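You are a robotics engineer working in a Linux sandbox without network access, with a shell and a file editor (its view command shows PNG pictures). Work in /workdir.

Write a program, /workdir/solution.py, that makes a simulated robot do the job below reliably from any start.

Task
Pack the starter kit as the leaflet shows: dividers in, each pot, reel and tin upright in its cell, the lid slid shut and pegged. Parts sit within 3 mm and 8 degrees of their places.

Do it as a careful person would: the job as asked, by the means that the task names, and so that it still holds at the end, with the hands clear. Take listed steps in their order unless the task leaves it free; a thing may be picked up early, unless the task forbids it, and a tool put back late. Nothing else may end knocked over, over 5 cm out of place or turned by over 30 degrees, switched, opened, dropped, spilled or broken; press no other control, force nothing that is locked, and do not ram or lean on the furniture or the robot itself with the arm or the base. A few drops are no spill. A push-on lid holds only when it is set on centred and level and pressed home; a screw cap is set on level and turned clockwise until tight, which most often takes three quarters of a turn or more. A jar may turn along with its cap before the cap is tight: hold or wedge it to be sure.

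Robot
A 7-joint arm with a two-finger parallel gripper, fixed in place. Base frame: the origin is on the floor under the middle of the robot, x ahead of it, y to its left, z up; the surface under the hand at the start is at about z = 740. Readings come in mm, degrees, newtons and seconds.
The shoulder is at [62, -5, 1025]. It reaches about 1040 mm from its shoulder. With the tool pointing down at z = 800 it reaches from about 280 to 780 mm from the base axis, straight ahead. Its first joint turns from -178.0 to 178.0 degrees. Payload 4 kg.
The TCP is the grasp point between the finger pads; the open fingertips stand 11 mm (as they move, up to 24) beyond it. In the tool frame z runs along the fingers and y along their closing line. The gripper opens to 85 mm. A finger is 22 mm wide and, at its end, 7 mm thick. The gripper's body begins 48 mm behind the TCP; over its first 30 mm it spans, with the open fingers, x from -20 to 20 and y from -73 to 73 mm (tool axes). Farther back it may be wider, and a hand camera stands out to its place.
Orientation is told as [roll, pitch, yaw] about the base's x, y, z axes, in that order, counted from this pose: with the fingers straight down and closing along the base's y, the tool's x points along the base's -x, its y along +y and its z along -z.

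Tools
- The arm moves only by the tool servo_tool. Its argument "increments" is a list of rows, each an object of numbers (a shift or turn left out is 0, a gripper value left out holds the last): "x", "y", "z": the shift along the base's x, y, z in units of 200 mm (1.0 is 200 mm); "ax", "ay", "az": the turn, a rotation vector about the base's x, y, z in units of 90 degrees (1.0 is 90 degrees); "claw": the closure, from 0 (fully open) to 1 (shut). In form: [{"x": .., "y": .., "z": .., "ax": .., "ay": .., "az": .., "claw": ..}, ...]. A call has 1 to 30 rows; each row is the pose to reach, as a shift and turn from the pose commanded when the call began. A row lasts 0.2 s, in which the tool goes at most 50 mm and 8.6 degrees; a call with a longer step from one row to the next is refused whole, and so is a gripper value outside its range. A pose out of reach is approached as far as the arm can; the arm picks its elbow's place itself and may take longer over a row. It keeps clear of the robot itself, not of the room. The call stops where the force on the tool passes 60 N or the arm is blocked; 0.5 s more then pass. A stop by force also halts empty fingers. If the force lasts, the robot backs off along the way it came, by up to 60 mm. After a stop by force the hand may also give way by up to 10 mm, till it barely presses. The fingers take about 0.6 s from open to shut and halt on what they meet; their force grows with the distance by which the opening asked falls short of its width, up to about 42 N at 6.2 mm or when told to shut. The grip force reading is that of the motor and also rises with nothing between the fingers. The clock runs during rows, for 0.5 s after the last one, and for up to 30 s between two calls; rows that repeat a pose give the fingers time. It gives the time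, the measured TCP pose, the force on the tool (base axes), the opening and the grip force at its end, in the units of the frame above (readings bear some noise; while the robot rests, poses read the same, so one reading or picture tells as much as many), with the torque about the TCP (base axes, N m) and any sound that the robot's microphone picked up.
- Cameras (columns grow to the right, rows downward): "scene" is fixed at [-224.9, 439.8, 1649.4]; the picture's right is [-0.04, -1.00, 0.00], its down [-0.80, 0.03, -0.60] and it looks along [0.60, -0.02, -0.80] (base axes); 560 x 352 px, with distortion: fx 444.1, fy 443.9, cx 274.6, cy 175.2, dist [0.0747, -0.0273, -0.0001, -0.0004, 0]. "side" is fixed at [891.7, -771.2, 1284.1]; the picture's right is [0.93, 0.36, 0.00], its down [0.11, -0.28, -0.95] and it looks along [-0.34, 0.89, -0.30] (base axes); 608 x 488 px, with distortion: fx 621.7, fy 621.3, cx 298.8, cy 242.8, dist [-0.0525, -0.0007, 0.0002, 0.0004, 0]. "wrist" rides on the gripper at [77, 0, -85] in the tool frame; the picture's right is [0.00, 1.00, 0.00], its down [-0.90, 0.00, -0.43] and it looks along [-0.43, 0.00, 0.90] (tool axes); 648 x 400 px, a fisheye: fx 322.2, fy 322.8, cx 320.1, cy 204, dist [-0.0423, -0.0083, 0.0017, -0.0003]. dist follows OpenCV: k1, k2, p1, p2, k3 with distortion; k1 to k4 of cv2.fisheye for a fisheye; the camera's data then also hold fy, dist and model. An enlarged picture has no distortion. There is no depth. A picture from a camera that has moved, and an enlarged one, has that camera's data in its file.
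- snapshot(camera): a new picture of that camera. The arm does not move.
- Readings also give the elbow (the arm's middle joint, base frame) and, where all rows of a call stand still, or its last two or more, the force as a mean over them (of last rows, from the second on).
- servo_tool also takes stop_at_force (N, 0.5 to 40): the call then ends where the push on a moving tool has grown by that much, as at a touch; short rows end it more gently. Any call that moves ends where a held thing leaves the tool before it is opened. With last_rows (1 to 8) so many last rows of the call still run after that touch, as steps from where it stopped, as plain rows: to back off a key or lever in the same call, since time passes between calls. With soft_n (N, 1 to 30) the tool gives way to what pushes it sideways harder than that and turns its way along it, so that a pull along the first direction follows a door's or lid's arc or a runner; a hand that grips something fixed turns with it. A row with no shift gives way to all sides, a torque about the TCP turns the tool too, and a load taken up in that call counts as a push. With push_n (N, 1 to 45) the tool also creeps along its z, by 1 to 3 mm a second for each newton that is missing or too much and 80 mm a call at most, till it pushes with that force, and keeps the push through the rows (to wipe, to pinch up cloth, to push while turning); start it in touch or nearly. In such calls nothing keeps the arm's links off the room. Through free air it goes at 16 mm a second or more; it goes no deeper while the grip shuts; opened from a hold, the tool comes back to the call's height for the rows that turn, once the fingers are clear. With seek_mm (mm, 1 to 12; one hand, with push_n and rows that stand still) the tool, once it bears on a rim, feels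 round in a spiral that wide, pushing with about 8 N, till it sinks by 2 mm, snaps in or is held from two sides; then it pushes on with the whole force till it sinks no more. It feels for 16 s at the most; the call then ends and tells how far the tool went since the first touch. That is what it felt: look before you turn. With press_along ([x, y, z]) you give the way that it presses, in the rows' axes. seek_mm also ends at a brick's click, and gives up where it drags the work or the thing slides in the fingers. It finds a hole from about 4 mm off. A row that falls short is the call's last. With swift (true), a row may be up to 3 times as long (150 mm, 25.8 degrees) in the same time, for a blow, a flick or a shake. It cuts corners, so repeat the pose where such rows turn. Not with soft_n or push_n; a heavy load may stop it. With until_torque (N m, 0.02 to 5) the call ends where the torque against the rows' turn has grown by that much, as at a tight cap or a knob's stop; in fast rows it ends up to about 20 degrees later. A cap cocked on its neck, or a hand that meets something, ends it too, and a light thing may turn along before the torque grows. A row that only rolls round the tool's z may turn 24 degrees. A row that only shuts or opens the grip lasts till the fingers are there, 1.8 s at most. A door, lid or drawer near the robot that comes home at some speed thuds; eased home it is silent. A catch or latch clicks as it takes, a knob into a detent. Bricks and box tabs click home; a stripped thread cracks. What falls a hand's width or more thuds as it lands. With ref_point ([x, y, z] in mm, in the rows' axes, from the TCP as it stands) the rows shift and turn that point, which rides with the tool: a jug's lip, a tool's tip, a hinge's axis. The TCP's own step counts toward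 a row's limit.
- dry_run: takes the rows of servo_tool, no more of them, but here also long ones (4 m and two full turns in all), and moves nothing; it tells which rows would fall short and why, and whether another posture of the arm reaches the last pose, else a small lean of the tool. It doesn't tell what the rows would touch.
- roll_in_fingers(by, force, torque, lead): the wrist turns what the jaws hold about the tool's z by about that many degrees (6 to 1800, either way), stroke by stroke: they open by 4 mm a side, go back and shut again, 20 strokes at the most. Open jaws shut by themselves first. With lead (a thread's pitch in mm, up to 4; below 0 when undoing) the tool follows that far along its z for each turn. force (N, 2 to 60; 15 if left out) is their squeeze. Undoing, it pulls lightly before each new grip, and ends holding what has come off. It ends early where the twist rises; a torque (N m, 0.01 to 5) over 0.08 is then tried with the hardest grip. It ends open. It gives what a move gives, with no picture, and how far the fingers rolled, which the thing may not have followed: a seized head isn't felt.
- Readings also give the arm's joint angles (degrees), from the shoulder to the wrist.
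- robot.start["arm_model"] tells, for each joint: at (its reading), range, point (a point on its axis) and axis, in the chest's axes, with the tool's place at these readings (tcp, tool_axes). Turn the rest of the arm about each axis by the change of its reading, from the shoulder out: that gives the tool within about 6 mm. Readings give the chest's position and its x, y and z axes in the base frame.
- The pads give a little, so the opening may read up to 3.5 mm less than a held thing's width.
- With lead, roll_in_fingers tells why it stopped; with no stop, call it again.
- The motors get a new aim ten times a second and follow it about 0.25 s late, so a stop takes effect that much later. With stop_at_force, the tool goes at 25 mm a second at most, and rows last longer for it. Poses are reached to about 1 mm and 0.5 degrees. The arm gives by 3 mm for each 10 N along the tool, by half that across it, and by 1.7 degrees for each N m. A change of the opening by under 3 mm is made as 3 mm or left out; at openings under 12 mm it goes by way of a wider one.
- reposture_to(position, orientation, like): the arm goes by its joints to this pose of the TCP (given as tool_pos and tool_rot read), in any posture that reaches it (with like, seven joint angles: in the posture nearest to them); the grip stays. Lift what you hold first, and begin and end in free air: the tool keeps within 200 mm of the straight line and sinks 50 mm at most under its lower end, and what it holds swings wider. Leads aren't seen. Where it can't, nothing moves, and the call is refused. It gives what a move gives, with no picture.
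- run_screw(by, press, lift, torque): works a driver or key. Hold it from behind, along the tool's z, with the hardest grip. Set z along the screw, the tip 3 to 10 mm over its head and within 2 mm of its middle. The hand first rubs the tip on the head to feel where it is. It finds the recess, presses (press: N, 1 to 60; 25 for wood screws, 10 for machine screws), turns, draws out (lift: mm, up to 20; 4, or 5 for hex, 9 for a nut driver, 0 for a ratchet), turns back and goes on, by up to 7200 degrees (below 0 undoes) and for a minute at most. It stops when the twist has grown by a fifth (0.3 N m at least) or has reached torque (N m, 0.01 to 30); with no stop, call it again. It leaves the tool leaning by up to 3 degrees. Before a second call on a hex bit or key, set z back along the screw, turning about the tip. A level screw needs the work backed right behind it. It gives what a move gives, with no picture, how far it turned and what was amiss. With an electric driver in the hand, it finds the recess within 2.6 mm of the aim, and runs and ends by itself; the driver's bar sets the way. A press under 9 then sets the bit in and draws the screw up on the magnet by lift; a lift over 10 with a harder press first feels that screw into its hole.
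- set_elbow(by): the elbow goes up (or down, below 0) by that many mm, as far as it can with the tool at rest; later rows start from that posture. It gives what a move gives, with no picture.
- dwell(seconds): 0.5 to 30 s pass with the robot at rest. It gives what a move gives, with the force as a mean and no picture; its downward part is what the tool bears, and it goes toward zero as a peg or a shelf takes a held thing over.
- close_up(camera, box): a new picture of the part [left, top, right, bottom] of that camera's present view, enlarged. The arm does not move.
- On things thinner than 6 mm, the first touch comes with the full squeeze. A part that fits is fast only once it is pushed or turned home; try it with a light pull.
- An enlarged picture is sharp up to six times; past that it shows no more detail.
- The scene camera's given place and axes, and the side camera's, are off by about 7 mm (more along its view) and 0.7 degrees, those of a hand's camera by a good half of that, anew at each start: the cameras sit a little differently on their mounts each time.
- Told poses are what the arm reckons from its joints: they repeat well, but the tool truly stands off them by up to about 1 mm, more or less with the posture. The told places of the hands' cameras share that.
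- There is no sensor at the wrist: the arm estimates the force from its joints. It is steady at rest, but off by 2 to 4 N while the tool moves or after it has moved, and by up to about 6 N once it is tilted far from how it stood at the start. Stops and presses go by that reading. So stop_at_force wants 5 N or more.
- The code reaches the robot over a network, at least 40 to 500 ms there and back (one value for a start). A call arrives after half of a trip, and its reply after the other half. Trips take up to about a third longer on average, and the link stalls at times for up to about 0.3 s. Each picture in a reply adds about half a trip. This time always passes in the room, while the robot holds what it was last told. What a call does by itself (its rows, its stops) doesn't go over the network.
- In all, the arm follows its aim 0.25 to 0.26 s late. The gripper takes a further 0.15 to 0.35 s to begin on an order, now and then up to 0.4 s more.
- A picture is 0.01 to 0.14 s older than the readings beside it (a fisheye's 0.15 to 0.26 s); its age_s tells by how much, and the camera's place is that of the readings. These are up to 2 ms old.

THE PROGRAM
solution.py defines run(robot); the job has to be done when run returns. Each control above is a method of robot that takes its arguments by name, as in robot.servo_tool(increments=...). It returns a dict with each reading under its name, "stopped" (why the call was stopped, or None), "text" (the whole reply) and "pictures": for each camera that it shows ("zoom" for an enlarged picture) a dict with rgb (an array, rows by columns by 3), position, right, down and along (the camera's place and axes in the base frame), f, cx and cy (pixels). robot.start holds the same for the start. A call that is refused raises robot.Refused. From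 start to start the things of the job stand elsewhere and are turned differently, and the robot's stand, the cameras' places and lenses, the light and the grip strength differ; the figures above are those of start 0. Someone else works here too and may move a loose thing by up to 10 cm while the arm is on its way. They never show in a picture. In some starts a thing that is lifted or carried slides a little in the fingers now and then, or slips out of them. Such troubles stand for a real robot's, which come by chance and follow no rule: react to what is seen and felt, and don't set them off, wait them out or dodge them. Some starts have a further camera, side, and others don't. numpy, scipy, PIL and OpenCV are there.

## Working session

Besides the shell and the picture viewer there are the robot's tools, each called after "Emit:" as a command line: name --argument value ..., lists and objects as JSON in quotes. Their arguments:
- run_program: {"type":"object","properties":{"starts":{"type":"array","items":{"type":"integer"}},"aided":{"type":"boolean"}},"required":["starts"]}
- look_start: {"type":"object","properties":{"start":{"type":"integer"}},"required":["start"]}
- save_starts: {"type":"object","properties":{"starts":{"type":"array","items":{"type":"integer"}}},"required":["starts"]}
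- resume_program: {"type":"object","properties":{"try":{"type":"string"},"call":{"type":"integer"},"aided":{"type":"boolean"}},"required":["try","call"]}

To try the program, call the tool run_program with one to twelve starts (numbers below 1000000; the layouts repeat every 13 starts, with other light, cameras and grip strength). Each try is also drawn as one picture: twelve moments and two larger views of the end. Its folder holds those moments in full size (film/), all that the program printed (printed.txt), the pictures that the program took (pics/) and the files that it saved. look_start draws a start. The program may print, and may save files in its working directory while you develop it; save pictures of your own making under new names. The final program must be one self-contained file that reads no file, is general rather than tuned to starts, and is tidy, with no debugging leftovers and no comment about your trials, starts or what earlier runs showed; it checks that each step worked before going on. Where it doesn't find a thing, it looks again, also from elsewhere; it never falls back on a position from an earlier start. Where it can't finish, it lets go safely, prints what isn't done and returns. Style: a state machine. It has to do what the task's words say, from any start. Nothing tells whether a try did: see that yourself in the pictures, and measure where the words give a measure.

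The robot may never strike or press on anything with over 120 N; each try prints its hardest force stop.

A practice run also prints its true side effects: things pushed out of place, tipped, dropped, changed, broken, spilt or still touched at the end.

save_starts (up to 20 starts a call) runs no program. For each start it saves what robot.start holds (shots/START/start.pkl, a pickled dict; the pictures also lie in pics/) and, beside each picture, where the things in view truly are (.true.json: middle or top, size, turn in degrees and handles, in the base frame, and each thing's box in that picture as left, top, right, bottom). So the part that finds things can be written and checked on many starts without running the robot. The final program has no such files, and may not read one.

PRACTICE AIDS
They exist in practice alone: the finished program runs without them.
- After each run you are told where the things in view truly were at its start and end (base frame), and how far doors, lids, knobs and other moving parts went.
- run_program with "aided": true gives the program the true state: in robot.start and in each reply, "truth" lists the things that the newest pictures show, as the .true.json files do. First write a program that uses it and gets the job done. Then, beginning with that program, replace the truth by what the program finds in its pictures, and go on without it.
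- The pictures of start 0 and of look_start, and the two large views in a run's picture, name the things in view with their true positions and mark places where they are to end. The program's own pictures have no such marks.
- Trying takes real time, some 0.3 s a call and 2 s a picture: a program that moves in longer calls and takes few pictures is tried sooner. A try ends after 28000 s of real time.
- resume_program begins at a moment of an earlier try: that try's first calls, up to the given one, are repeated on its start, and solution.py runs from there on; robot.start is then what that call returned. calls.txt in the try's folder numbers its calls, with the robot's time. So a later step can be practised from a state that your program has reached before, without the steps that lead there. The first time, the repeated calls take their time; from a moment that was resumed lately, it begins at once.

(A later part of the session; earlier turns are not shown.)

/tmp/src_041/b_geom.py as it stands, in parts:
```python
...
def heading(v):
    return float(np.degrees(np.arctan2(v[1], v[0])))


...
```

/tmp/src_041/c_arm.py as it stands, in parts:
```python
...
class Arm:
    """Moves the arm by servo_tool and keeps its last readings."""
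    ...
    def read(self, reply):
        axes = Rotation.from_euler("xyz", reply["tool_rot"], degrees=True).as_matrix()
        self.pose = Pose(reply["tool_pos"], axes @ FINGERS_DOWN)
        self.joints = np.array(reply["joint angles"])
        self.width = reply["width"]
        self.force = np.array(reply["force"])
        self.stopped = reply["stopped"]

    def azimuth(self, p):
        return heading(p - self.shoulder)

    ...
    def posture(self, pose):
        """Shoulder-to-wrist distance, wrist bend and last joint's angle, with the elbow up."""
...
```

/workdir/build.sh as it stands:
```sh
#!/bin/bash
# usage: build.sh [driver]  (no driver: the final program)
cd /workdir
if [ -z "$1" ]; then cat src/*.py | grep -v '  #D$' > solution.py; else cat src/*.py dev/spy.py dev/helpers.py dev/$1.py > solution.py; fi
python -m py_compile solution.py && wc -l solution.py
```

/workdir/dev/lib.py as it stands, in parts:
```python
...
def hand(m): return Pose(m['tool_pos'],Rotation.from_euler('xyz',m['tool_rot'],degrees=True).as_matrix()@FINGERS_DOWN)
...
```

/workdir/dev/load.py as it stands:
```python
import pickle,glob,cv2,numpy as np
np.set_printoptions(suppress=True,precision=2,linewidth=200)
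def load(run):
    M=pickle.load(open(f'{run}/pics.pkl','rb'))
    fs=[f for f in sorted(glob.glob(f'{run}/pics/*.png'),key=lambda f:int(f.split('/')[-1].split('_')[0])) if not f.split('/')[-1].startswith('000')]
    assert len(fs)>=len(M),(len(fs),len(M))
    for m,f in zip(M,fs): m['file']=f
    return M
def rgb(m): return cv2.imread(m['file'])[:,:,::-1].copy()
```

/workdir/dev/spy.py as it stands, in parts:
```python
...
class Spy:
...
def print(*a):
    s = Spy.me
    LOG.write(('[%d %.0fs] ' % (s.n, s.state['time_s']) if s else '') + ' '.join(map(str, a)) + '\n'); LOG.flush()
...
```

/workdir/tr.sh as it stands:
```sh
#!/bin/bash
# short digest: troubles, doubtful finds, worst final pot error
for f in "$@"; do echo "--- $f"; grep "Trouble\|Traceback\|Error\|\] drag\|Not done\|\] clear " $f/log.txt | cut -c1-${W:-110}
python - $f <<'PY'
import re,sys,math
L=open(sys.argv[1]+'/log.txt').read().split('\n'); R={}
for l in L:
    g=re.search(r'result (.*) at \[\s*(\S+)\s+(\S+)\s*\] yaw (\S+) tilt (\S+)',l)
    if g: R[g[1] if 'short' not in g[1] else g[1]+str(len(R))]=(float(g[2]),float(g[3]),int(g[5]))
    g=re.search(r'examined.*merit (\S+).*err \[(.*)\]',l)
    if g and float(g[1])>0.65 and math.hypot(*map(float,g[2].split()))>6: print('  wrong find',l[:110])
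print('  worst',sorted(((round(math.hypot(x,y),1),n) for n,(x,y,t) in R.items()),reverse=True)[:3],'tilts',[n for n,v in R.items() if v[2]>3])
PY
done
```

Emit:
run_program --starts '[341,4201,4202,4203]' --aided true

```text
start 341: the program ran to its end; ended at 694 s after 329 calls; force stops 0; side effects: none; picture: runs/044_start341/film.png
truly, at the start (base frame, mm): kit box middle [437.0, 300.0, 771.0], turned 135.0 degrees; long divider middle [586.0, 110.0, 759.0], turned -73.0 degrees; short divider middle [482.0, 79.0, 759.0], turned -73.0 degrees; short divider middle [517.0, 89.0, 759.0], turned -73.0 degrees; short divider middle [551.0, 100.0, 759.0], turned -73.0 degrees; red bead pot middle [142.0, 395.0, 760.0], turned -45.0 degrees; yellow bead pot middle [598.0, 385.0, 760.0], turned 55.0 degrees; green bead pot middle [97.0, 622.0, 760.0], turned 61.0 degrees; purple bead pot middle [264.0, 490.0, 760.0], turned -39.0 degrees; pink bead pot middle [223.0, 401.0, 760.0], turned 128.0 degrees; white thread reel middle [290.0, 554.0, 760.0], turned -20.0 degrees; blue thread reel middle [455.0, 520.0, 760.0], turned 49.0 degrees; clasp tin middle [257.0, 325.0, 759.0], turned 48.0 degrees; sliding lid middle [784.0, 154.0, 752.0], turned 125.0 degrees; locking peg middle [646.0, 325.0, 756.0], turned -54.0 degrees; divider rack middle [534.0, 95.0, 746.0], turned -73.0 degrees
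truly, at the end (base frame, mm): kit box middle [458.0, 386.0, 771.0], turned 132.0 degrees; long divider middle [462.0, 381.0, 762.0], turned -48.0 degrees; short divider middle [426.0, 422.0, 762.0], turned 42.0 degrees; short divider middle [462.0, 381.0, 762.0], turned 41.0 degrees; short divider middle [497.0, 341.0, 762.0], turned -138.0 degrees; red bead pot middle [495.0, 304.0, 768.0], turned -18.0 degrees; yellow bead pot middle [460.0, 344.0, 768.0], turned 72.0 degrees; green bead pot middle [424.0, 384.0, 768.0], turned 45.0 degrees; purple bead pot middle [389.0, 424.0, 768.0], turned -102.0 degrees; pink bead pot middle [534.0, 339.0, 768.0], turned -84.0 degrees; white thread reel middle [501.0, 379.0, 768.0], turned -47.0 degrees; blue thread reel middle [465.0, 420.0, 768.0], turned 36.0 degrees; clasp tin middle [428.0, 459.0, 767.0], turned -103.0 degrees; sliding lid middle [456.0, 388.0, 804.0], turned 132.0 degrees; locking peg middle [384.0, 469.0, 796.0], turned 115.0 degrees; peg block middle [410.0, 184.0, 751.0], turned -45.0 degrees
packed 14 troubles 1
peak MB 627

start 4201: the program ran to its end; ended at 886 s after 357 calls; force stops 0; side effects: none; picture: runs/044_start4201/film.png
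truly, at the start (base frame, mm): kit box middle [504.0, 472.0, 771.0], turned -52.0 degrees; long divider middle [711.0, 220.0, 759.0], turned -48.0 degrees; short divider middle [630.0, 148.0, 759.0], turned -48.0 degrees; short divider middle [657.0, 172.0, 759.0], turned -48.0 degrees; short divider middle [684.0, 196.0, 759.0], turned -48.0 degrees; red bead pot middle [446.0, 715.0, 760.0], turned 54.0 degrees; yellow bead pot middle [299.0, 469.0, 760.0], turned -113.0 degrees; green bead pot middle [512.0, 682.0, 760.0], turned 170.0 degrees; purple bead pot middle [369.0, 406.0, 760.0], turned 104.0 degrees; pink bead pot middle [206.0, 655.0, 760.0], turned -150.0 degrees; white thread reel middle [253.0, 577.0, 760.0], turned 140.0 degrees; blue thread reel middle [311.0, 758.0, 760.0], turned -70.0 degrees; clasp tin middle [314.0, 607.0, 759.0], turned 30.0 degrees; sliding lid middle [799.0, 337.0, 752.0], turned 137.0 degrees; locking peg middle [568.0, 328.0, 756.0], turned -136.0 degrees; peg block middle [481.0, 325.0, 751.0], turned -45.0 degrees
truly, at the end (base frame, mm): kit box middle [503.0, 473.0, 771.0], turned -51.0 degrees; long divider middle [499.0, 478.0, 762.0], turned -51.0 degrees; short divider middle [533.0, 436.0, 762.0], turned 39.0 degrees; short divider middle [499.0, 478.0, 762.0], turned 39.0 degrees; short divider middle [466.0, 520.0, 762.0], turned -142.0 degrees; red bead pot middle [470.0, 558.0, 768.0], turned 69.0 degrees; yellow bead pot middle [503.0, 516.0, 768.0], turned -52.0 degrees; green bead pot middle [536.0, 474.0, 768.0], turned 114.0 degrees; purple bead pot middle [571.0, 432.0, 768.0], turned -126.0 degrees; pink bead pot middle [428.0, 524.0, 768.0], turned 160.0 degrees; white thread reel middle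 [462.0, 482.0, 768.0], turned 110.0 degrees; blue thread reel middle [495.0, 440.0, 768.0], turned -131.0 degrees; clasp tin middle [529.0, 397.0, 767.0], turned -6.0 degrees; sliding lid middle [505.0, 471.0, 804.0], turned -51.0 degrees; locking peg middle [573.0, 387.0, 796.0], turned -120.0 degrees; peg block middle [481.0, 325.0, 751.0], turned -45.0 degrees
packed 14 troubles 2
peak MB 574

start 4202: the program ran to its end; ended at 566 s after 291 calls; force stops 0; side effects: none; picture: runs/044_start4202/film.png
truly, at the start (base frame, mm): kit box middle [437.0, 300.0, 771.0], turned 135.0 degrees; long divider middle [586.0, 110.0, 759.0], turned -73.0 degrees; short divider middle [482.0, 79.0, 759.0], turned -73.0 degrees; short divider middle [517.0, 89.0, 759.0], turned -73.0 degrees; short divider middle [551.0, 100.0, 759.0], turned -73.0 degrees; red bead pot middle [142.0, 395.0, 760.0], turned -45.0 degrees; yellow bead pot middle [598.0, 385.0, 760.0], turned 55.0 degrees; green bead pot middle [97.0, 622.0, 760.0], turned 61.0 degrees; purple bead pot middle [264.0, 490.0, 760.0], turned -39.0 degrees; pink bead pot middle [223.0, 401.0, 760.0], turned 128.0 degrees; white thread reel middle [290.0, 554.0, 760.0], turned -20.0 degrees; blue thread reel middle [455.0, 520.0, 760.0], turned 49.0 degrees; clasp tin middle [257.0, 325.0, 759.0], turned 48.0 degrees; sliding lid middle [784.0, 154.0, 752.0], turned 125.0 degrees; locking peg middle [646.0, 325.0, 756.0], turned -54.0 degrees; peg block middle [410.0, 184.0, 751.0], turned -45.0 degrees
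truly, at the end (base frame, mm): kit box middle [439.0, 303.0, 771.0], turned 136.0 degrees; long divider middle [443.0, 298.0, 762.0], turned -45.0 degrees; short divider middle [405.0, 335.0, 762.0], turned 46.0 degrees; short divider middle [444.0, 298.0, 762.0], turned -135.0 degrees; short divider middle [482.0, 260.0, 762.0], turned -135.0 degrees; red bead pot middle [482.0, 223.0, 768.0], turned -14.0 degrees; yellow bead pot middle [444.0, 260.0, 768.0], turned 63.0 degrees; green bead pot middle [405.0, 298.0, 768.0], turned 36.0 degrees; purple bead pot middle [367.0, 335.0, 768.0], turned -115.0 degrees; pink bead pot middle [521.0, 261.0, 768.0], turned -155.0 degrees; white thread reel middle [482.0, 300.0, 768.0], turned -65.0 degrees; blue thread reel middle [444.0, 336.0, 768.0], turned 14.0 degrees; clasp tin middle [404.0, 374.0, 767.0], turned -168.0 degrees; sliding lid middle [437.0, 304.0, 804.0], turned 135.0 degrees; locking peg middle [360.0, 380.0, 796.0], turned 158.0 degrees; peg block middle [410.0, 184.0, 751.0], turned -45.0 degrees
packed 14 troubles 0
peak MB 601

start 4203: the program ran to its end; ended at 643 s after 316 calls; force stops 0; side effects: none; picture: runs/044_start4203/film.png
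truly, at the start (base frame, mm): kit box middle [503.0, 519.0, 771.0], turned -51.0 degrees; long divider middle [617.0, 284.0, 759.0], turned -54.0 degrees; short divider middle [530.0, 220.0, 759.0], turned -54.0 degrees; short divider middle [559.0, 242.0, 759.0], turned -54.0 degrees; short divider middle [588.0, 263.0, 759.0], turned -54.0 degrees; red bead pot middle [277.0, 612.0, 760.0], turned 44.0 degrees; yellow bead pot middle [449.0, 400.0, 760.0], turned 140.0 degrees; green bead pot middle [163.0, 616.0, 760.0], turned -176.0 degrees; purple bead pot middle [247.0, 850.0, 760.0], turned -100.0 degrees; pink bead pot middle [312.0, 659.0, 760.0], turned 148.0 degrees; white thread reel middle [246.0, 745.0, 760.0], turned -119.0 degrees; blue thread reel middle [400.0, 714.0, 760.0], turned 97.0 degrees; clasp tin middle [318.0, 395.0, 759.0], turned 166.0 degrees; sliding lid middle [720.0, 351.0, 752.0], turned 138.0 degrees; locking peg middle [269.0, 514.0, 756.0], turned -16.0 degrees; peg block middle [375.0, 361.0, 751.0], turned -45.0 degrees
truly, at the end (base frame, mm): kit box middle [433.0, 526.0, 771.0], turned -31.0 degrees; long divider middle [427.0, 529.0, 762.0], turned -31.0 degrees; short divider middle [474.0, 501.0, 762.0], turned 59.0 degrees; short divider middle [427.0, 529.0, 762.0], turned 59.0 degrees; short divider middle [381.0, 557.0, 762.0], turned -121.0 degrees; red bead pot middle [373.0, 594.0, 768.0], turned -78.0 degrees; yellow bead pot middle [419.0, 566.0, 768.0], turned 145.0 degrees; green bead pot middle [465.0, 538.0, 768.0], turned -140.0 degrees; purple bead pot middle [510.0, 510.0, 768.0], turned -158.0 degrees; pink bead pot middle [345.0, 548.0, 768.0], turned -32.0 degrees; white thread reel middle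 [390.0, 520.0, 768.0], turned -128.0 degrees; blue thread reel middle [437.0, 493.0, 768.0], turned 62.0 degrees; clasp tin middle [482.0, 464.0, 767.0], turned -14.0 degrees; sliding lid middle [435.0, 525.0, 804.0], turned -31.0 degrees; locking peg middle [527.0, 469.0, 796.0], turned 157.0 degrees; peg block middle [375.0, 361.0, 751.0], turned -45.0 degrees
packed 14 troubles 0
peak MB 449
```

```bash
cd /workdir; ./tr.sh runs/044_*; grep -c "== shift_pot" runs/044_*/log.txt
```

```text
--- runs/044_start341
[32 64s] Trouble: the box was not where it had been seen.
  worst [(2.5, 'red pot'), (2.4, 'pink pot'), (1.2, 'short divider2')] tilts []
--- runs/044_start4201
[154 370s] Trouble: the red pot slipped out of the fingers.
[255 616s] Trouble: the lid slipped out of the fingers.
  worst [(1.5, 'short divider2'), (1.1, 'white reel'), (1.1, 'clasp tin')] tilts []
--- runs/044_start4202
  worst [(1.3, 'white reel'), (1.1, 'purple pot'), (1.0, 'clasp tin')] tilts []
--- runs/044_start4203
[134 277s] drag [-5.2 -1.1  0. ] [514.6 511.  788. ]
  worst [(0.9, 'red pot'), (0.9, 'pink pot'), (0.8, 'yellow pot')] tilts []
runs/044_start341/log.txt:1
runs/044_start4201/log.txt:0
runs/044_start4202/log.txt:0
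runs/044_start4203/log.txt:2
```

```bash
cd /workdir && grep "result \(red\|pink\)\|calib\|== shift" runs/044_start341/log.txt | cut -c1-150; grep -B3 "result \(red\|pink\)" runs/044_start341/log.txt | grep "\] box\|measure" | cut -c1-120; sed -n '/== pick_pot purple/,/== pick_pot green/p' runs/044_start4203/log.txt | cut -c1-130
```

```text
[32 64s] calib [ 5.4  0.3 -4.9  0.   0.3  0.1] [0.94, 1.0, 0.03, 0.04, 0.01, 0.02] err [-21.2 -86.4   0. ] 4.2
[62 120s] calib [ 5.5 -0.5 -5.1 -0.1  0.3  0.1] [0.91, 1.0, 0.85, 0.82, 0.87, 0.94] err [-1.  -0.8  0. ] 0.3
[167 346s] == shift_pot green pot
[201 408s] result red pot at [ 2.4 -0.6] yaw 30 tilt 0 z [748.0, 788.0] seen [ 1.1 -0.2] colour 0.92
[256 521s] result pink pot at [1.8 1.7] yaw -37 tilt 0 z [748.0, 788.0] seen [0.4 1.3] colour 0.92
[269 556s] result red pot at [ 2.4 -0.7] yaw 30 tilt 0 z [748.0, 788.0] seen [ 1.  -0.3] colour 0.92
[269 556s] result pink pot at [1.8 1.6] yaw -37 tilt 0 z [748.0, 788.0] seen [0.7 1.5] colour 0.92
[201 408s] box 0.97 [-0.3  0.3] -0.16 err [-1.5  0.2  0. ] -0.2
[201 408s] measure red pot 0.94 [ 1.1 -0.2  0. ] err [-0.9 -1.1  0. ] -30.2
[256 521s] box 0.94 [0.4 0.2] -0.09 err [-2.1  0.   0. ] -0.2
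[256 521s] measure pink pot 0.96 [0.4 1.3 0. ] err [-0.9 -0.7  0. ] 36.8
[269 556s] measure yellow pot 1.00 [ 0.2 -0.8  0. ] err [-0.9 -0.4  0. ] 59.8
[269 556s] measure red pot 1.00 [ 1.  -0.3  0. ] err [-0.8 -1.4  0. ] -30.2
[269 556s] measure white reel 1.00 [-0.5 -0.5  0. ] err [-1.4 -0.1  0. ] -1.2
[269 556s] measure pink pot 0.96 [0.7 1.5 0. ] err [-0.7 -0.8  0. ] 36.8
[120 250s] == pick_pot purple pot
[120 250s] plan 7.6 tilt 30
[123 257s] measure purple pot 1.00 [-1.2  0.5  0. ] err [ 0.1 -1.   0. ] -80.0
[123 257s] top 0.92 0.39
[126 262s] take purple pot 37.2 [ 0.9  0.4 -0.8]
[126 262s] == place_pot purple pot
[126 262s] cell 2.7
[128 268s] held purple pot tool [1.5 0.2 0.2] tilt 0
[128 268s] box 0.86 [ 0.8 -0.9] -0.31 err [-0.2 -0.5  0. ] -0.4
[130 273s]  down [ 0.5 -0.2 -0.1] [ 0.9 -0.5  1.9] None
[132 276s] == check_pot purple pot
[134 277s] box 0.95 [-0.5 -0. ] 0.07 err [-0.7 -0.2  0. ] -0.4
[134 277s] measure purple pot 0.88 [3.5 3.3 0. ] err [-0.4  0.   0. ] -53.4
[134 277s] result purple pot at [3.3 2.9] yaw 53 tilt 0 z [748.0, 788.0] seen [3.5 3.3] colour 0.92
[134 277s] == shift_pot purple pot
[134 277s] drag [-5.2 -1.1  0. ] [514.6 511.  788. ]
[136 286s]   stop: stopped in row 11: the force on the tool changed by as much as was asked; the commanded pose now lies on the r
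[136 286s]  touch [ 0.1  0.2 -0.6] [-0.6  1.   1.7]
[137 287s]  dragged [-4.9 -0.5 -0.6] [1.2 1.5 2.1]
[138 289s] == check_pot purple pot
[140 291s] box 0.92 [0.2 0.3] 0.05 err [-0.4 -0.1  0. ] -0.3
[140 291s] measure purple pot 1.00 [-0.2 -0.   0. ] err [0.1 0.3 0. ] -53.3
[140 291s] result purple pot at [-0.4 -0.6] yaw 53 tilt 0 z [748.0, 788.0] seen [-0.2 -0. ] colour 0.92
[140 291s] == choose purple pot
[140 291s] == pick_pot green pot
```

Emit:
run_program --starts '[4204,4205,4206,4207]' --aided true

```text
start 4204: the program ran to its end; ended at 601 s after 302 calls; force stops 0; side effects: none; picture: runs/045_start4204/film.png
truly, at the start (base frame, mm): kit box middle [463.0, 376.0, 771.0], turned -44.0 degrees; long divider middle [655.0, 149.0, 759.0], turned -27.0 degrees; short divider middle [606.0, 52.0, 759.0], turned -27.0 degrees; short divider middle [623.0, 84.0, 759.0], turned -27.0 degrees; short divider middle [639.0, 116.0, 759.0], turned -27.0 degrees; red bead pot middle [354.0, 317.0, 760.0], turned 62.0 degrees; yellow bead pot middle [93.0, 534.0, 760.0], turned -5.0 degrees; green bead pot middle [162.0, 573.0, 760.0], turned 152.0 degrees; purple bead pot middle [527.0, 487.0, 760.0], turned -47.0 degrees; pink bead pot middle [227.0, 445.0, 760.0], turned 23.0 degrees; white thread reel middle [248.0, 537.0, 760.0], turned 37.0 degrees; blue thread reel middle [397.0, 638.0, 760.0], turned -27.0 degrees; clasp tin middle [490.0, 556.0, 759.0], turned -12.0 degrees; sliding lid middle [799.0, 229.0, 752.0], turned -44.0 degrees; locking peg middle [583.0, 482.0, 756.0], turned -159.0 degrees; peg block middle [445.0, 219.0, 751.0], turned -45.0 degrees
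truly, at the end (base frame, mm): kit box middle [461.0, 383.0, 771.0], turned -45.0 degrees; long divider middle [456.0, 387.0, 762.0], turned -45.0 degrees; short divider middle [494.0, 349.0, 762.0], turned 45.0 degrees; short divider middle [457.0, 387.0, 762.0], turned 45.0 degrees; short divider middle [418.0, 425.0, 762.0], turned 45.0 degrees; red bead pot middle [418.0, 462.0, 768.0], turned -59.0 degrees; yellow bead pot middle [458.0, 425.0, 768.0], turned -44.0 degrees; green bead pot middle [495.0, 388.0, 768.0], turned 126.0 degrees; purple bead pot middle [533.0, 350.0, 768.0], turned -107.0 degrees; pink bead pot middle [380.0, 424.0, 768.0], turned -24.0 degrees; white thread reel middle [419.0, 387.0, 768.0], turned -46.0 degrees; blue thread reel middle [456.0, 350.0, 768.0], turned -144.0 degrees; clasp tin middle [494.0, 311.0, 767.0], turned 153.0 degrees; sliding lid middle [463.0, 381.0, 804.0], turned -45.0 degrees; locking peg middle [540.0, 304.0, 796.0], turned -109.0 degrees; peg block middle [445.0, 219.0, 751.0], turned -45.0 degrees
packed 14 troubles 0
peak MB 578

start 4205: the program ran to its end; ended at 934 s after 369 calls; force stops 0; side effects: none; picture: runs/045_start4205/film.png
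truly, at the start (base frame, mm): kit box middle [462.0, 365.0, 771.0], turned 129.0 degrees; long divider middle [653.0, 177.0, 759.0], turned -42.0 degrees; short divider middle [580.0, 97.0, 759.0], turned -42.0 degrees; short divider middle [604.0, 123.0, 759.0], turned -42.0 degrees; short divider middle [628.0, 150.0, 759.0], turned -42.0 degrees; red bead pot middle [283.0, 652.0, 760.0], turned -124.0 degrees; yellow bead pot middle [345.0, 606.0, 760.0], turned 116.0 degrees; green bead pot middle [240.0, 421.0, 760.0], turned 21.0 degrees; purple bead pot middle [247.0, 548.0, 760.0], turned 87.0 degrees; pink bead pot middle [596.0, 389.0, 760.0], turned 63.0 degrees; white thread reel middle [166.0, 659.0, 760.0], turned 31.0 degrees; blue thread reel middle [307.0, 326.0, 760.0], turned 159.0 degrees; clasp tin middle [195.0, 489.0, 759.0], turned 86.0 degrees; sliding lid middle [770.0, 227.0, 752.0], turned -50.0 degrees; locking peg middle [397.0, 528.0, 756.0], turned 80.0 degrees
truly, at the end (base frame, mm): kit box middle [463.0, 366.0, 771.0], turned 130.0 degrees; long divider middle [467.0, 361.0, 762.0], turned -50.0 degrees; short divider middle [432.0, 402.0, 762.0], turned 40.0 degrees; short divider middle [467.0, 361.0, 762.0], turned 39.0 degrees; short divider middle [501.0, 319.0, 762.0], turned -140.0 degrees; red bead pot middle [498.0, 281.0, 768.0], turned -141.0 degrees; yellow bead pot middle [463.0, 324.0, 768.0], turned 91.0 degrees; green bead pot middle [429.0, 365.0, 768.0], turned -89.0 degrees; purple bead pot middle [395.0, 406.0, 768.0], turned 21.0 degrees; pink bead pot middle [538.0, 316.0, 768.0], turned 179.0 degrees; white thread reel middle [504.0, 358.0, 768.0], turned -10.0 degrees; blue thread reel middle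 [470.0, 400.0, 768.0], turned 133.0 degrees; clasp tin middle [436.0, 441.0, 767.0], turned 39.0 degrees; sliding lid middle [461.0, 367.0, 804.0], turned 130.0 degrees; locking peg middle [393.0, 451.0, 796.0], turned 16.0 degrees; peg block middle [410.0, 255.0, 751.0], turned -45.0 degrees
packed 14 troubles 2
peak MB 589

start 4206: the program ran to its end; ended at 731 s after 314 calls; force stops 0; side effects: none; picture: runs/045_start4206/film.png
truly, at the start (base frame, mm): kit box middle [416.0, 370.0, 771.0], turned -45.0 degrees; long divider middle [632.0, 110.0, 759.0], turned -47.0 degrees; short divider middle [553.0, 37.0, 759.0], turned -47.0 degrees; short divider middle [579.0, 61.0, 759.0], turned -47.0 degrees; short divider middle [605.0, 86.0, 759.0], turned -47.0 degrees; red bead pot middle [284.0, 310.0, 760.0], turned 7.0 degrees; yellow bead pot middle [117.0, 648.0, 760.0], turned 10.0 degrees; green bead pot middle [160.0, 592.0, 760.0], turned -143.0 degrees; purple bead pot middle [266.0, 747.0, 760.0], turned -42.0 degrees; pink bead pot middle [327.0, 527.0, 760.0], turned -132.0 degrees; white thread reel middle [256.0, 493.0, 760.0], turned -98.0 degrees; blue thread reel middle [437.0, 518.0, 760.0], turned -11.0 degrees; clasp tin middle [207.0, 383.0, 759.0], turned -115.0 degrees; sliding lid middle [854.0, 237.0, 752.0], turned 98.0 degrees; locking peg middle [502.0, 175.0, 756.0], turned 75.0 degrees; peg block middle [375.0, 219.0, 751.0], turned -45.0 degrees
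truly, at the end (base frame, mm): kit box middle [417.0, 373.0, 771.0], turned -45.0 degrees; long divider middle [412.0, 378.0, 762.0], turned -45.0 degrees; short divider middle [450.0, 339.0, 762.0], turned 45.0 degrees; short divider middle [412.0, 378.0, 762.0], turned 45.0 degrees; short divider middle [374.0, 416.0, 762.0], turned -135.0 degrees; red bead pot middle [375.0, 455.0, 768.0], turned -129.0 degrees; yellow bead pot middle [413.0, 416.0, 768.0], turned -29.0 degrees; green bead pot middle [451.0, 378.0, 768.0], turned -109.0 degrees; purple bead pot middle [488.0, 340.0, 768.0], turned -117.0 degrees; pink bead pot middle [336.0, 417.0, 768.0], turned 136.0 degrees; white thread reel middle [373.0, 379.0, 768.0], turned -73.0 degrees; blue thread reel middle [411.0, 340.0, 768.0], turned -97.0 degrees; clasp tin middle [449.0, 302.0, 767.0], turned 35.0 degrees; sliding lid middle [418.0, 371.0, 804.0], turned -45.0 degrees; locking peg middle [494.0, 295.0, 796.0], turned 44.0 degrees; peg block middle [375.0, 219.0, 751.0], turned -45.0 degrees
packed 14 troubles 0
peak MB 607

start 4207: the program ran to its end; ended at 642 s after 303 calls; force stops 0; side effects: none; picture: runs/045_start4207/film.png
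truly, at the start (base frame, mm): kit box middle [423.0, 307.0, 771.0], turned 46.0 degrees; long divider middle [704.0, 77.0, 759.0], turned -30.0 degrees; short divider middle [650.0, -16.0, 759.0], turned -30.0 degrees; short divider middle [668.0, 15.0, 759.0], turned -30.0 degrees; short divider middle [686.0, 46.0, 759.0], turned -30.0 degrees; red bead pot middle [464.0, 587.0, 760.0], turned -116.0 degrees; yellow bead pot middle [392.0, 566.0, 760.0], turned -140.0 degrees; green bead pot middle [477.0, 683.0, 760.0], turned -41.0 degrees; purple bead pot middle [567.0, 508.0, 760.0], turned -1.0 degrees; pink bead pot middle [595.0, 282.0, 760.0], turned 22.0 degrees; white thread reel middle [258.0, 521.0, 760.0], turned -145.0 degrees; blue thread reel middle [414.0, 473.0, 760.0], turned -39.0 degrees; clasp tin middle [503.0, 486.0, 759.0], turned -46.0 degrees; sliding lid middle [872.0, 141.0, 752.0], turned -48.0 degrees; locking peg middle [521.0, 112.0, 756.0], turned -114.0 degrees
truly, at the end (base frame, mm): kit box middle [441.0, 361.0, 771.0], turned -15.0 degrees; long divider middle [435.0, 363.0, 762.0], turned -15.0 degrees; short divider middle [277.0, 478.0, 754.0], turned -123.0 degrees; short divider middle [435.0, 363.0, 762.0], turned 75.0 degrees; short divider middle [383.0, 376.0, 762.0], turned 75.0 degrees; red bead pot middle [464.0, 587.0, 760.0], turned -116.0 degrees; yellow bead pot middle [392.0, 566.0, 760.0], turned -140.0 degrees; green bead pot middle [477.0, 683.0, 760.0], turned -41.0 degrees; purple bead pot middle [567.0, 508.0, 760.0], turned -1.0 degrees; pink bead pot middle [595.0, 282.0, 760.0], turned 22.0 degrees; white thread reel middle [258.0, 521.0, 760.0], turned -145.0 degrees; blue thread reel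 middle [414.0, 473.0, 760.0], turned -39.0 degrees; clasp tin middle [503.0, 486.0, 759.0], turned -46.0 degrees; sliding lid middle [872.0, 141.0, 752.0], turned -48.0 degrees; locking peg middle [521.0, 112.0, 756.0], turned -114.0 degrees; peg block middle [481.0, 184.0, 751.0], turned -45.0 degrees
packed 3 troubles 10
peak MB 516
```

```bash
cd /workdir; ./tr.sh runs/045_*
```

```text
--- runs/045_start4204
  worst [(1.8, 'blue reel'), (1.7, 'purple pot'), (1.4, 'red pot')] tilts []
--- runs/045_start4205
[129 313s] Trouble: the green pot slipped out of the fingers.
[313 775s] Trouble: the peg slipped out of the fingers.
  worst [(1.6, 'pink pot'), (1.2, 'yellow pot'), (1.2, 'blue reel')] tilts []
--- runs/045_start4206
  worst [(1.6, 'clasp tin'), (1.4, 'short divider1'), (1.4, 'blue reel')] tilts []
--- runs/045_start4207
[110 237s] Trouble: the short divider slipped out of the fingers.
[155 346s] Trouble: the short divider slipped out of the fingers.
[202 449s] Trouble: the short divider slipped out of the fingers.
[254 561s] Trouble: the arm fell short of its goal.
[260 570s] Trouble: the arm fell short of its goal.
[266 580s] Trouble: the arm fell short of its goal.
[272 589s] Trouble: the arm fell short of its goal.
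[278 598s] Trouble: the arm fell short of its goal.
[284 608s] Trouble: the arm fell short of its goal.
[290 618s] Trouble: the arm fell short of its goal.
[296 642s] Not done: short divider, purple pot, green pot, yellow pot, red pot, clasp tin, blue reel, white re
  worst [(1.0, 'short divider1'), (0.4, 'short divider2'), (0.4, 'long divider')] tilts []
```

```bash
cd /workdir && awk '/\[202 /,/\[26[0-9] .*Trouble/' runs/045_start4207/log.txt | grep -v "found \|hole\|leaflet" | cut -c1-230 | head -50; tail -8 runs/045_start4207/log.txt | cut -c1-200
```

```text
[202 449s]   stop: stopped in row 14: the held thing left the tool; the commanded pose is now the measured one
[202 449s] Trouble: the short divider slipped out of the fingers.
[202 449s] == recover short divider
[203 450s] == survey short divider
[214 467s] repostured [17.7 19.5  0.3 72.7  0.  85.9  0.3]
[219 472s] == choose short divider
[219 472s] == examine short divider
[229 507s] likeness 11.82 1.78
[229 507s] examined [262.7 623.  760. ] merit 1.56 at [302.5 605.9 742. ] tilt 90  | err [-0.5 -1.1  0. ] true tilt 90
[229 507s] == choose short divider
[229 507s] == make_room short divider
[229 507s] == choose short divider
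[229 507s] == lift short divider
[231 512s] measure short divider 0.99 [0.  0.  0.2] true [303.0, 607.0, 742.0] yaw 7.0 tilt 90; mine [302.8 603.8 742. ] [0.12, -0.99, -0.0]
[231 512s] lift 44.9 lean 0 28.0 42 [ 0.  21.9 14. ] [0.0, -1.0, -0.0]
[233 515s] measure short divider 1.00 [ 0.8  0.  -0.1] true [303.0, 607.0, 742.0] yaw 7.0 tilt 90; mine [303.5 604.  742. ] [0.12, -0.99, -0.0]
[235 519s] take short divider 27.9 [-0.7  0.3  0.2]
[236 520s] == put_aside short divider
[236 520s] aside [251.9 533.9 782. ] [0.0, 1.0, 0.0] lean 0
[240 530s] == choose short divider
[240 530s] == lift short divider
[242 533s] measure short divider 0.99 [0.2 0.  0.6] true [257.0, 521.0, 782.0] yaw 20.0 tilt 90; mine [257.7 518.3 782. ] [0.34, -0.94, 0.0]
[242 533s] lift 22.0 lean 70 4 30.0 [-35.    0.   33.9] [0.0, 0.0, -1.0]
[245 541s] measure short divider 0.84 [-0.   0.   0.5] true [257.0, 521.0, 782.0] yaw 20.0 tilt 90; mine [257.6 517.8 782. ] [0.32, -0.95, 0.0]
[247 545s] take short divider 4.1 [ 0.6  0.6 -0. ]
[248 546s] == put_aside short divider
[248 546s] aside [306.7 497.2 740. ] [0.0, 0.0, 1.0] lean 0
[250 556s] reach , approached as far as the arm can: row 16 (row 16: joint 5, 7 at its end (1 is at the shoulder); short by 3.0 mm and 4.0 degrees)
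[251 557s] short [-2.9  0.7 71.6] [ 1.   0.2 -4.6] [ 65.8  46.3   5.1  70.3 175.  -62.9 175.4] (np.float64(596.3724137165054), 55.39503313148344, np.float64(-3.324708798020131))
[253 560s] reach h, approached as far as the arm can: row 4 (row 4: joint 5, 7 at its end (1 is at the shoulder); short by 21.0 mm and 3.0 degrees)
[254 561s] short [  45.3   98.6 -168.9] [-15.8  10.1  -7.7] [ 66.6  38.5   5.4  72.8 175.8 -65.6 174.9] (np.float64(503.199740812249), 57.639647943409784, np.float64(2.8191555435436306e-14))
[254 561s] Trouble: the arm fell short of its goal.
[254 561s] == recover short divider
[255 563s] == put_aside short divider
[255 563s] aside [306.7 497.2 740. ] [0.0, 0.0, 1.0] lean 0
[256 566s] reach h, approached as far as the arm can: row 4 (row 4: joint 5, 7 at its end (1 is at the shoulder); short by 19.0 mm and 2.0 degrees)
[257 566s] short [-11.5  -8.7 152.2] [ 2.3 -1.1 -3.6] [ 66.7  39.    5.4  69.  176.2 -69.7 175. ] (np.float64(596.3724137165054), 55.39503313148344, np.float64(-3.324708798020131))
[259 569s] reach h, approached as far as the arm can: row 3 (row 3: joint 5, 7 at its end (1 is at the shoulder); short by 11.0 mm and 2.0 degrees)
[260 570s] short [  42.3   91.4 -101.1] [-14.6   9.3  -7.6] [ 68.3  33.6   7.7  69.  175.2 -73.  175.5] (np.float64(503.199740812249), 57.639647943409784, np.float64(-6.472903378649322e-15))
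[260 570s] Trouble: the arm fell short of its goal.
Refused: it found no way there; nothing moved

[290 618s] short [37.1 82.8 20.2] [-13.9   8.6  -7.4] [ 68.1  30.3   7.2  52.5 176.1 -91.6 174.6] (np.float64(503.199740812249), 57.639647943409784, np.float64(2.999054342423658e-14))
[290 618s] Trouble: the arm fell short of its goal.
[290 618s] == recover short divider
[291 620s] == put_aside short divider
[294 638s]   stop: stopped in row 26: the force on the tool changed by as much as was asked; the commanded pose now lies on the r
[296 642s] Not done: short divider, purple pot, green pot, yellow pot, red pot, clasp tin, blue reel, white reel, pink pot, lid, peg.
```

```bash
cd /workdir && ls runs/045_start4207 | head -20; sed -n 243,256p runs/045_start4207/calls.txt | cut -c1-200; grep -n "reposture refused" -A1 runs/045_start4207/log.txt | cut -c1-150 | head; cat dev/spy.py | cut -c1-200; grep -c "reposture refused" runs/04*/log.txt | grep -v ":0"; grep -c "repostured" runs/04*/log.txt | grep -v ":0" | wc -l
```

```text
calls.txt
ck.pkl
film
film.png
log.txt
pics
pics.pkl
printed.txt
solution.py
243 537.6 s servo_tool
244 541.3 s set_elbow
245 541.4 s close_up
246 543.4 s servo_tool
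247 544.8 s servo_tool
248 546.1 s servo_tool
249 552.5 s servo_tool
250 556.4 s servo_tool
251 557.3 s set_elbow
252 558.9 s servo_tool
253 560.4 s servo_tool
254 561.3 s set_elbow
255 563.0 s servo_tool
256 565.5 s servo_tool
224:[271 588s] reposture refused [ 68.6  29.9   7.4  61.3 176.3 -83.  174.6]  for u in s.truth]]; s.known = s.truth; s.last = r; s.n += 1
--
238:[274 593s] reposture refused [ 68.2  32.5   7.2  60.7 176.  -82.5 174.9]  for u in s.truth]]; s.known = s.truth; s.last = r; s.n += 1
--
248:[277 597s] reposture refused [ 68.3  29.9   7.2  57.8 176.1 -86.5 174.6]  for u in s.truth]]; s.known = s.truth; s.last = r; s.n += 1
--
262:[280 603s] reposture refused [ 68.2  32.3   7.2  57.5 176.1 -85.8 174.6]  for u in s.truth]]; s.known = s.truth; s.last = r; s.n += 1


import pickle, time, traceback, builtins
np.set_printoptions(suppress=True, precision=1, linewidth=220)
LOG = open('log.txt', 'w')
class Spy:
    me = None; verbose = False
    def __init__(s, robot):
        s.r = robot; s.start = robot.start; s.Refused = robot.Refused; s.truth = robot.start.get('truth', []); s.last = robot.start
        s.known = s.truth; s.pics = []; s.tag = ''; s.n = 0; Spy.me = s; s.state = robot.start
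    def __getattr__(s, n):
        def f(**k):
            r = getattr(s.r, n)(**k); s.truth = r.get('truth', s.truth); s.truth = s.truth + [t for t in s.known if t['name'] not in [u['name'] for u in s.truth]]; s.known = s.truth; s.last = r; s.n +
            if 'tool_pos' in r: s.state = r
            if Spy.verbose and n == 'servo_tool': print('TEXT', [{a: round(b, 3) for a, b in row.items()} for row in k['increments']][-2:], r['text'][:700]) if s.n in (4, 5, 7) else None
            if r.get('stopped'): print('  stop:', r['stopped'][:110])
            for cam, p in r.get('pictures', {}).items():
                s.pics.append(dict(n=s.n, tag=s.tag, cam=cam, pic={a: b for a, b in p.items() if a != 'rgb'}, truth=s.truth,
                                   **{a: s.state[a] for a in ('tool_pos', 'tool_rot', 'width', 'time_s')}))
                pickle.dump(s.pics, open('pics.pkl', 'wb'))
            return r
        return f
def print(*a):
    s = Spy.me
    LOG.write(('[%d %.0fs] ' % (s.n, s.state['time_s']) if s else '') + ' '.join(map(str, a)) + '\n'); LOG.flush()
def true(name): return [t for t in Spy.me.truth if name in t['name']]
runs/040_start325/log.txt:2
runs/040_start327/log.txt:4
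runs/040_start328/log.txt:1
runs/041_start329/log.txt:3
runs/041_start330/log.txt:2
runs/041_start331/log.txt:4
runs/041_start332/log.txt:3
runs/043_start338/log.txt:1
runs/044_start4201/log.txt:3
runs/044_start4203/log.txt:1
runs/045_start4207/log.txt:7
22
```

```bash
cd /workdir && grep -h "reposture refused" runs/04*/log.txt | sed 's/.*refused \(\[[^]]*\]\).*/\1/' | head -26; grep -h "^Refused" runs/04*/log.txt | sort | uniq -c; grep -l "short \[" runs/0[34]*/log.txt; python - <<'EOF'
import pickle,numpy as np
s=pickle.load(open('/workdir/shots/0/start.pkl','rb')); np.set_printoptions(suppress=True,precision=2,linewidth=200)
for k,v in s['arm_model'].items(): print(k,np.array(v).round(2).tolist())
EOF
cat dev/res.py | cut -c1-200
```

```text
[ 65.9   9.5 -48.5  93.7  10.5  58.4  -9.1]
[ 64.7   9.8 -50.2  93.7  11.2  58.4  -9.5]
[ 73.3   6.8 -25.4  94.2   4.2  57.7  -3.3]
[ 73.4   6.6 -25.3  94.4   4.1  57.5  -3.4]
[ 61.6   7.9 -39.5  94.2   7.9  57.7  -6.6]
[ 67.5   8.2 -40.8  94.1   8.2  57.8  -7. ]
[ 60.9   7.5 -33.5  93.9   6.3  58.   -5.2]
[ 74.6   6.7 -25.7  94.4   4.6  57.5  -3.7]
[ 68.1   7.4 -33.4  94.1   6.3  57.8  -5.3]
[ 73.    7.  -27.6  94.    4.7  58.   -4. ]
[ 71.    6.6 -26.1  94.5   4.5  57.6  -3.6]
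[ 70.6   7.4 -34.9  94.4   6.7  57.4  -5.7]
[ 71.9   7.5 -32.9  93.9   6.2  58.1  -5.2]
[ 71.3   6.8 -25.4  94.1   4.6  58.   -4.1]
[ 71.3   6.6 -25.1  94.4   4.1  57.6  -3.4]
[ 68.3   6.9 -28.7  94.4   5.1  57.6  -4.4]
[ 71.2   7.  -26.9  94.    5.   58.   -4.3]
[ 58.6   8.2 -41.5  94.1   8.2  57.8  -7.2]
[ 66.1   7.3 -32.8  94.1   6.1  57.9  -5.3]
[ 63.8  10.  -52.7  93.9  12.4  58.3 -10.7]
[ 74.3   6.6 -25.6  94.6   3.8  57.4  -3.1]
[ 66.4   7.7 -35.5  94.1   6.9  57.8  -5.8]
[ 74.2   6.6 -26.2  94.5   4.6  57.4  -4.3]
[ 66.4   8.  -39.5  94.    8.1  58.1  -7.3]
[ 68.6  29.9   7.4  61.3 176.3 -83.  174.6]
[ 68.2  32.5   7.2  60.7 176.  -82.5 174.9]
     31 Refused: it found no way there; nothing moved
runs/031_start301/log.txt
runs/034_start311/log.txt
runs/037_start316/log.txt
runs/038_start320/log.txt
runs/045_start4207/log.txt
at [16.5, 27.59, -22.88, 74.9, 10.58, 79.58, 140.92]
range [[-175.0, 175.0], [-126.0, 126.0], [-175.0, 175.0], [2.0, 145.0], [-175.0, 175.0], [-117.0, 117.0], [-175.0, 175.0]]
point [[60.0, 0.0, -128.4], [61.5, -5.2, 0.0], [156.8, 16.4, 186.5], [246.4, 49.1, 374.1], [402.1, 183.0, 337.4], [483.0, 248.6, 318.2], [482.9, 248.6, 150.8]]
axis [[0.0, 0.0, 1.0], [-0.28, 0.96, 0.0], [-0.44, -0.13, -0.89], [-0.59, 0.79, 0.18], [-0.76, -0.62, 0.18], [-0.63, 0.78, -0.0], [0.0, 0.0, 1.0]]
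exec(open('/workdir/dev/drive.py').read())
FROM=open('/workdir/dev/from.txt').read().strip()Traceback (most recent call last):
  File "<stdin>", line 3, in <module>
numpy._core._exceptions._UFuncOutputCastingError: Cannot cast ufunc 'multiply' output from dtype('float64') to dtype('bool') with casting rule 'same_kind'
```

```bash
cd /workdir && tail -n +2 dev/res.py | cut -c1-200; echo; grep -h "short \[" runs/031_start301/log.txt runs/034_start311/log.txt runs/037_start316/log.txt runs/038_start320/log.txt | cut -c1-170 | head; grep -n "def checkpoint" -A8 dev/helpers.py | cut -c1-200
```

```text
FROM=open('/workdir/dev/from.txt').read().strip()

[90 186s] short [1.  1.5 7.3] [ 0.4 -0.7 -0.3] [24.7 55.1 -1.2 64.6  1.  59.6 -5.9] (np.float64(625.3523697241699), 60.016006997502124, np.float64(-4.971696465006158))
[92 191s] short [1.2 1.4 7.1] [ 0.  -0.3  0.2] [25.3 55.5  0.1 63.8  0.1 60.6 -4.9] (np.float64(625.3523697241699), 60.016006997502124, np.float64(-4.971696465006158))
[94 196s] short [1.  1.7 5.6] [ 0.3 -0.6  0.2] [25.1 55.3 -0.2 64.5  0.2 59.6 -4.9] (np.float64(625.3523697241699), 60.016006997502124, np.float64(-4.971696465006158))
[416 1124s] short [ -5.2 -10.3  65.2] [-41.2 -47.4 107.2] [ -28.4   40.9  -31.7   94.1 -176.5  -40.7 -174.5] (np.float64(461.8684655162565), 42.8611974330222, np.float64(
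[419 1129s] short [  64.4    0.4 -194.4] [15.2 10.9  5.8] [ -30.8   37.1  -34.6   92.7 -176.2  -45.6 -174.4] (np.float64(503.199740812249), 57.6396479434098, np.float64(1
[252 555s] short [10.8  7.7 -4.7] [  0.8   3.2 -10.1] [103.8   5.7  12.   96.   -1.3  55.4  -7.9] (np.float64(503.12768136381777), 57.62141632307836, np.float64(-9.259840
[328 828s] short [-4.7 -2.6 -6.9] [-0.9  0.4  0.4] [ 60.4  57.2 -19.6  41.7  16.3  84.  107.1] (np.float64(688.358208758967), 83.04116727566303, np.float64(113.6943313652
```

```bash
cd /workdir && cut -c1-190 dev/drive.py; grep -n "checkpoint" -A7 dev/spy.py | cut -c1-190 | head -20; sed -n 238,242p runs/045_start4207/calls.txt; python - <<'EOF'
exec(open('/workdir/dev/lib.py').read())
M=load('runs/045_start4207'); 
class R: start={'arm_model':{'point':[[60,0,0]]},'chest position':[0,0,1025],'tool_rot':[0,0,0],'tool_pos':[0,0,0],'joint angles':[0]*7,'width':0,'force':[0,0,0],'stopped':None}
a=Arm(R)
for m in M[-3:]:
    h=hand(m); print(m['n'],h.p.round(),h.R[:,2].round(2),np.round(a.posture(h)),a.azimuth(h.p).round(),heading(h.R[:,2]).round())
EOF
```

```text
import copy, os
CK = {}
def checkpoint(job, state, place=None):
    h = job.hand
    CK[Spy.me.n + 0.5 * (place is not None)] = pickle.dumps(dict(t=Spy.me.state['time_s'], state=state.__name__, place=place, flags=(job.surveyed, job.rack_seen, job.box_placed), middle=job.
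                                     hand={k: v for k, v in h.__dict__.items() if k not in ('robot', 'scene', 'arm')}))
    pickle.dump(CK, open('ck.pkl', 'wb'))
def make_job(robot):
    global JOB
    import sys, types
    mod = sys.modules.setdefault(__name__, types.ModuleType(__name__)); mod.__dict__.update(globals())
    robot = Spy(robot)
    if robot.start['time_s'] < 1:
        JOB = job = Job(robot); return job, job.begin
    cks = [pickle.loads(b) for b in pickle.load(open('/workdir/runs/%s/ck.pkl' % FROM, 'rb')).values()]
    c = min(cks, key=lambda c: abs(c['t'] - robot.start['time_s'])); print('resume', c['state'], c['t'])
    JOB = job = Job.__new__(Job); job.robot = robot; job.scene = c['scene']; job.part = c['part']; job.middle = c['middle']; job.facing = c['facing']; job.visits = collections.Counter(); job
    job.hand = h = Hand.__new__(Hand); h.__dict__.update(c['hand']); h.robot = robot; h.scene = job.scene
    job.arm = h.arm = a = Arm.__new__(Arm); a.robot = robot; a.shoulder = c['shoulder']; a.aim = c['aim']
    a.read(robot.servo_tool(increments=[{}]))
    return job, getattr(job, c['state'])
def run(robot):
    job, state = make_job(robot)
    try: job.run(state)
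    except Exception: print(traceback.format_exc())
    builtins.print('packed', sum(p.packed for p in job.scene.parts), 'troubles', sum(n for (s, _), n in job.visits.items() if s == job.recover))
    import resource; builtins.print('peak MB', resource.getrusage(resource.RUSAGE_SELF).ru_maxrss // 1024)
238 527.1 s servo_tool
239 528.4 s servo_tool
240 529.8 s servo_tool
241 532.6 s servo_tool
242 532.7 s close_upTraceback (most recent call last):
  File "<stdin>", line 6, in <module>
AttributeError: 'float' object has no attribute 'round'
```

```bash
cd /workdir && python - <<'EOF'
exec(open('/workdir/dev/lib.py').read())
M=load('runs/045_start4207'); 
class R: start={'arm_model':{'point':[[60,0,0]]},'chest position':[0,0,1025],'tool_rot':[0,0,0],'tool_pos':[0,0,0],'joint angles':[0]*7,'width':0,'force':[0,0,0],'stopped':None}
a=Arm(R)
for m in M[-3:]:
    h=hand(m); print(m['n'],h.p.round(),h.R[:,2].round(2),np.round(a.posture(h)),round(a.azimuth(h.p)),round(heading(h.R[:,2])))
s=open('dev/spy.py').read()
s=s.replace("            if 'tool_pos' in r: s.state = r\n","            if 'tool_pos' in r: s.state = r; JL.write('%d %s %s %s %s\\n' % (s.n, n, np.round(r['joint angles']).astype(int).tolist(), np.round(r['tool_pos']).astype(int).tolist(), np.round(r['tool_rot']).astype(int).tolist())); JL.flush()\n")
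s=s.replace("LOG = open('log.txt', 'w')\n","LOG = open('log.txt', 'w'); JL = open('joints.txt', 'w')\n")
open('dev/spy.py','w').write(s)
EOF
cat > dev/stop.py <<'EOF'
exec(open('/workdir/dev/res.py').read())
_follow = Arm.follow
def follow(self, poses, opening=None, **options):
    if Spy.me.n > 45: raise SystemExit
    if options or len(poses) < 8: return _follow(self, poses, opening, **options)
    return all(_follow(self, poses[k:k + 4], opening) for k in range(0, len(poses), 4))
Arm.follow = follow
_run = run
def run(robot):
    try: _run(robot)
    except SystemExit: pass
EOF
echo 045_start4207 > dev/from.txt; ./build.sh stop
```

```text
233 [303. 606. 794.] [-0. -0. -1.] [658.  66. 119.] 68 -173
242 [296. 520. 904.] [-0.18 -0.   -0.98] [624.  75. 122.] 66 -180
245 [240. 466. 804.] [-0.31  0.89 -0.34] [355.  72. -83.] 69 109
2625 solution.py
```

Emit:
resume_program --try "045_start4207" --call 240 --aided true

```text
start 4207: the program ran to its end; ended at 597 s after 46 calls; force stops 0; side effects: kb cross1 is still touched; picture: runs/046_start4207/film.png
truly, at the start (base frame, mm): kit box middle [423.0, 307.0, 771.0], turned 46.0 degrees; long divider middle [704.0, 77.0, 759.0], turned -30.0 degrees; short divider middle [650.0, -16.0, 759.0], turned -30.0 degrees; short divider middle [668.0, 15.0, 759.0], turned -30.0 degrees; short divider middle [686.0, 46.0, 759.0], turned -30.0 degrees; red bead pot middle [464.0, 587.0, 760.0], turned -116.0 degrees; yellow bead pot middle [392.0, 566.0, 760.0], turned -140.0 degrees; green bead pot middle [477.0, 683.0, 760.0], turned -41.0 degrees; purple bead pot middle [567.0, 508.0, 760.0], turned -1.0 degrees; pink bead pot middle [595.0, 282.0, 760.0], turned 22.0 degrees; white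 thread reel middle [258.0, 521.0, 760.0], turned -145.0 degrees; blue thread reel middle [414.0, 473.0, 760.0], turned -39.0 degrees; clasp tin middle [503.0, 486.0, 759.0], turned -46.0 degrees; sliding lid middle [872.0, 141.0, 752.0], turned -48.0 degrees; locking peg middle [521.0, 112.0, 756.0], turned -114.0 degrees
truly, at the end (base frame, mm): kit box middle [441.0, 361.0, 771.0], turned -15.0 degrees; long divider middle [435.0, 363.0, 762.0], turned -15.0 degrees; short divider middle [287.0, 485.0, 1038.0], turned -123.0 degrees; short divider middle [435.0, 363.0, 762.0], turned 75.0 degrees; short divider middle [383.0, 376.0, 762.0], turned 75.0 degrees; red bead pot middle [464.0, 587.0, 760.0], turned -116.0 degrees; yellow bead pot middle [392.0, 566.0, 760.0], turned -140.0 degrees; green bead pot middle [477.0, 683.0, 760.0], turned -41.0 degrees; purple bead pot middle [567.0, 508.0, 760.0], turned -1.0 degrees; pink bead pot middle [595.0, 282.0, 760.0], turned 22.0 degrees; white thread reel middle [258.0, 521.0, 760.0], turned -145.0 degrees; blue thread reel middle [414.0, 473.0, 760.0], turned -39.0 degrees; clasp tin middle [503.0, 486.0, 759.0], turned -46.0 degrees; sliding lid middle [872.0, 141.0, 752.0], turned -48.0 degrees; locking peg middle [521.0, 112.0, 756.0], turned -114.0 degrees
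```

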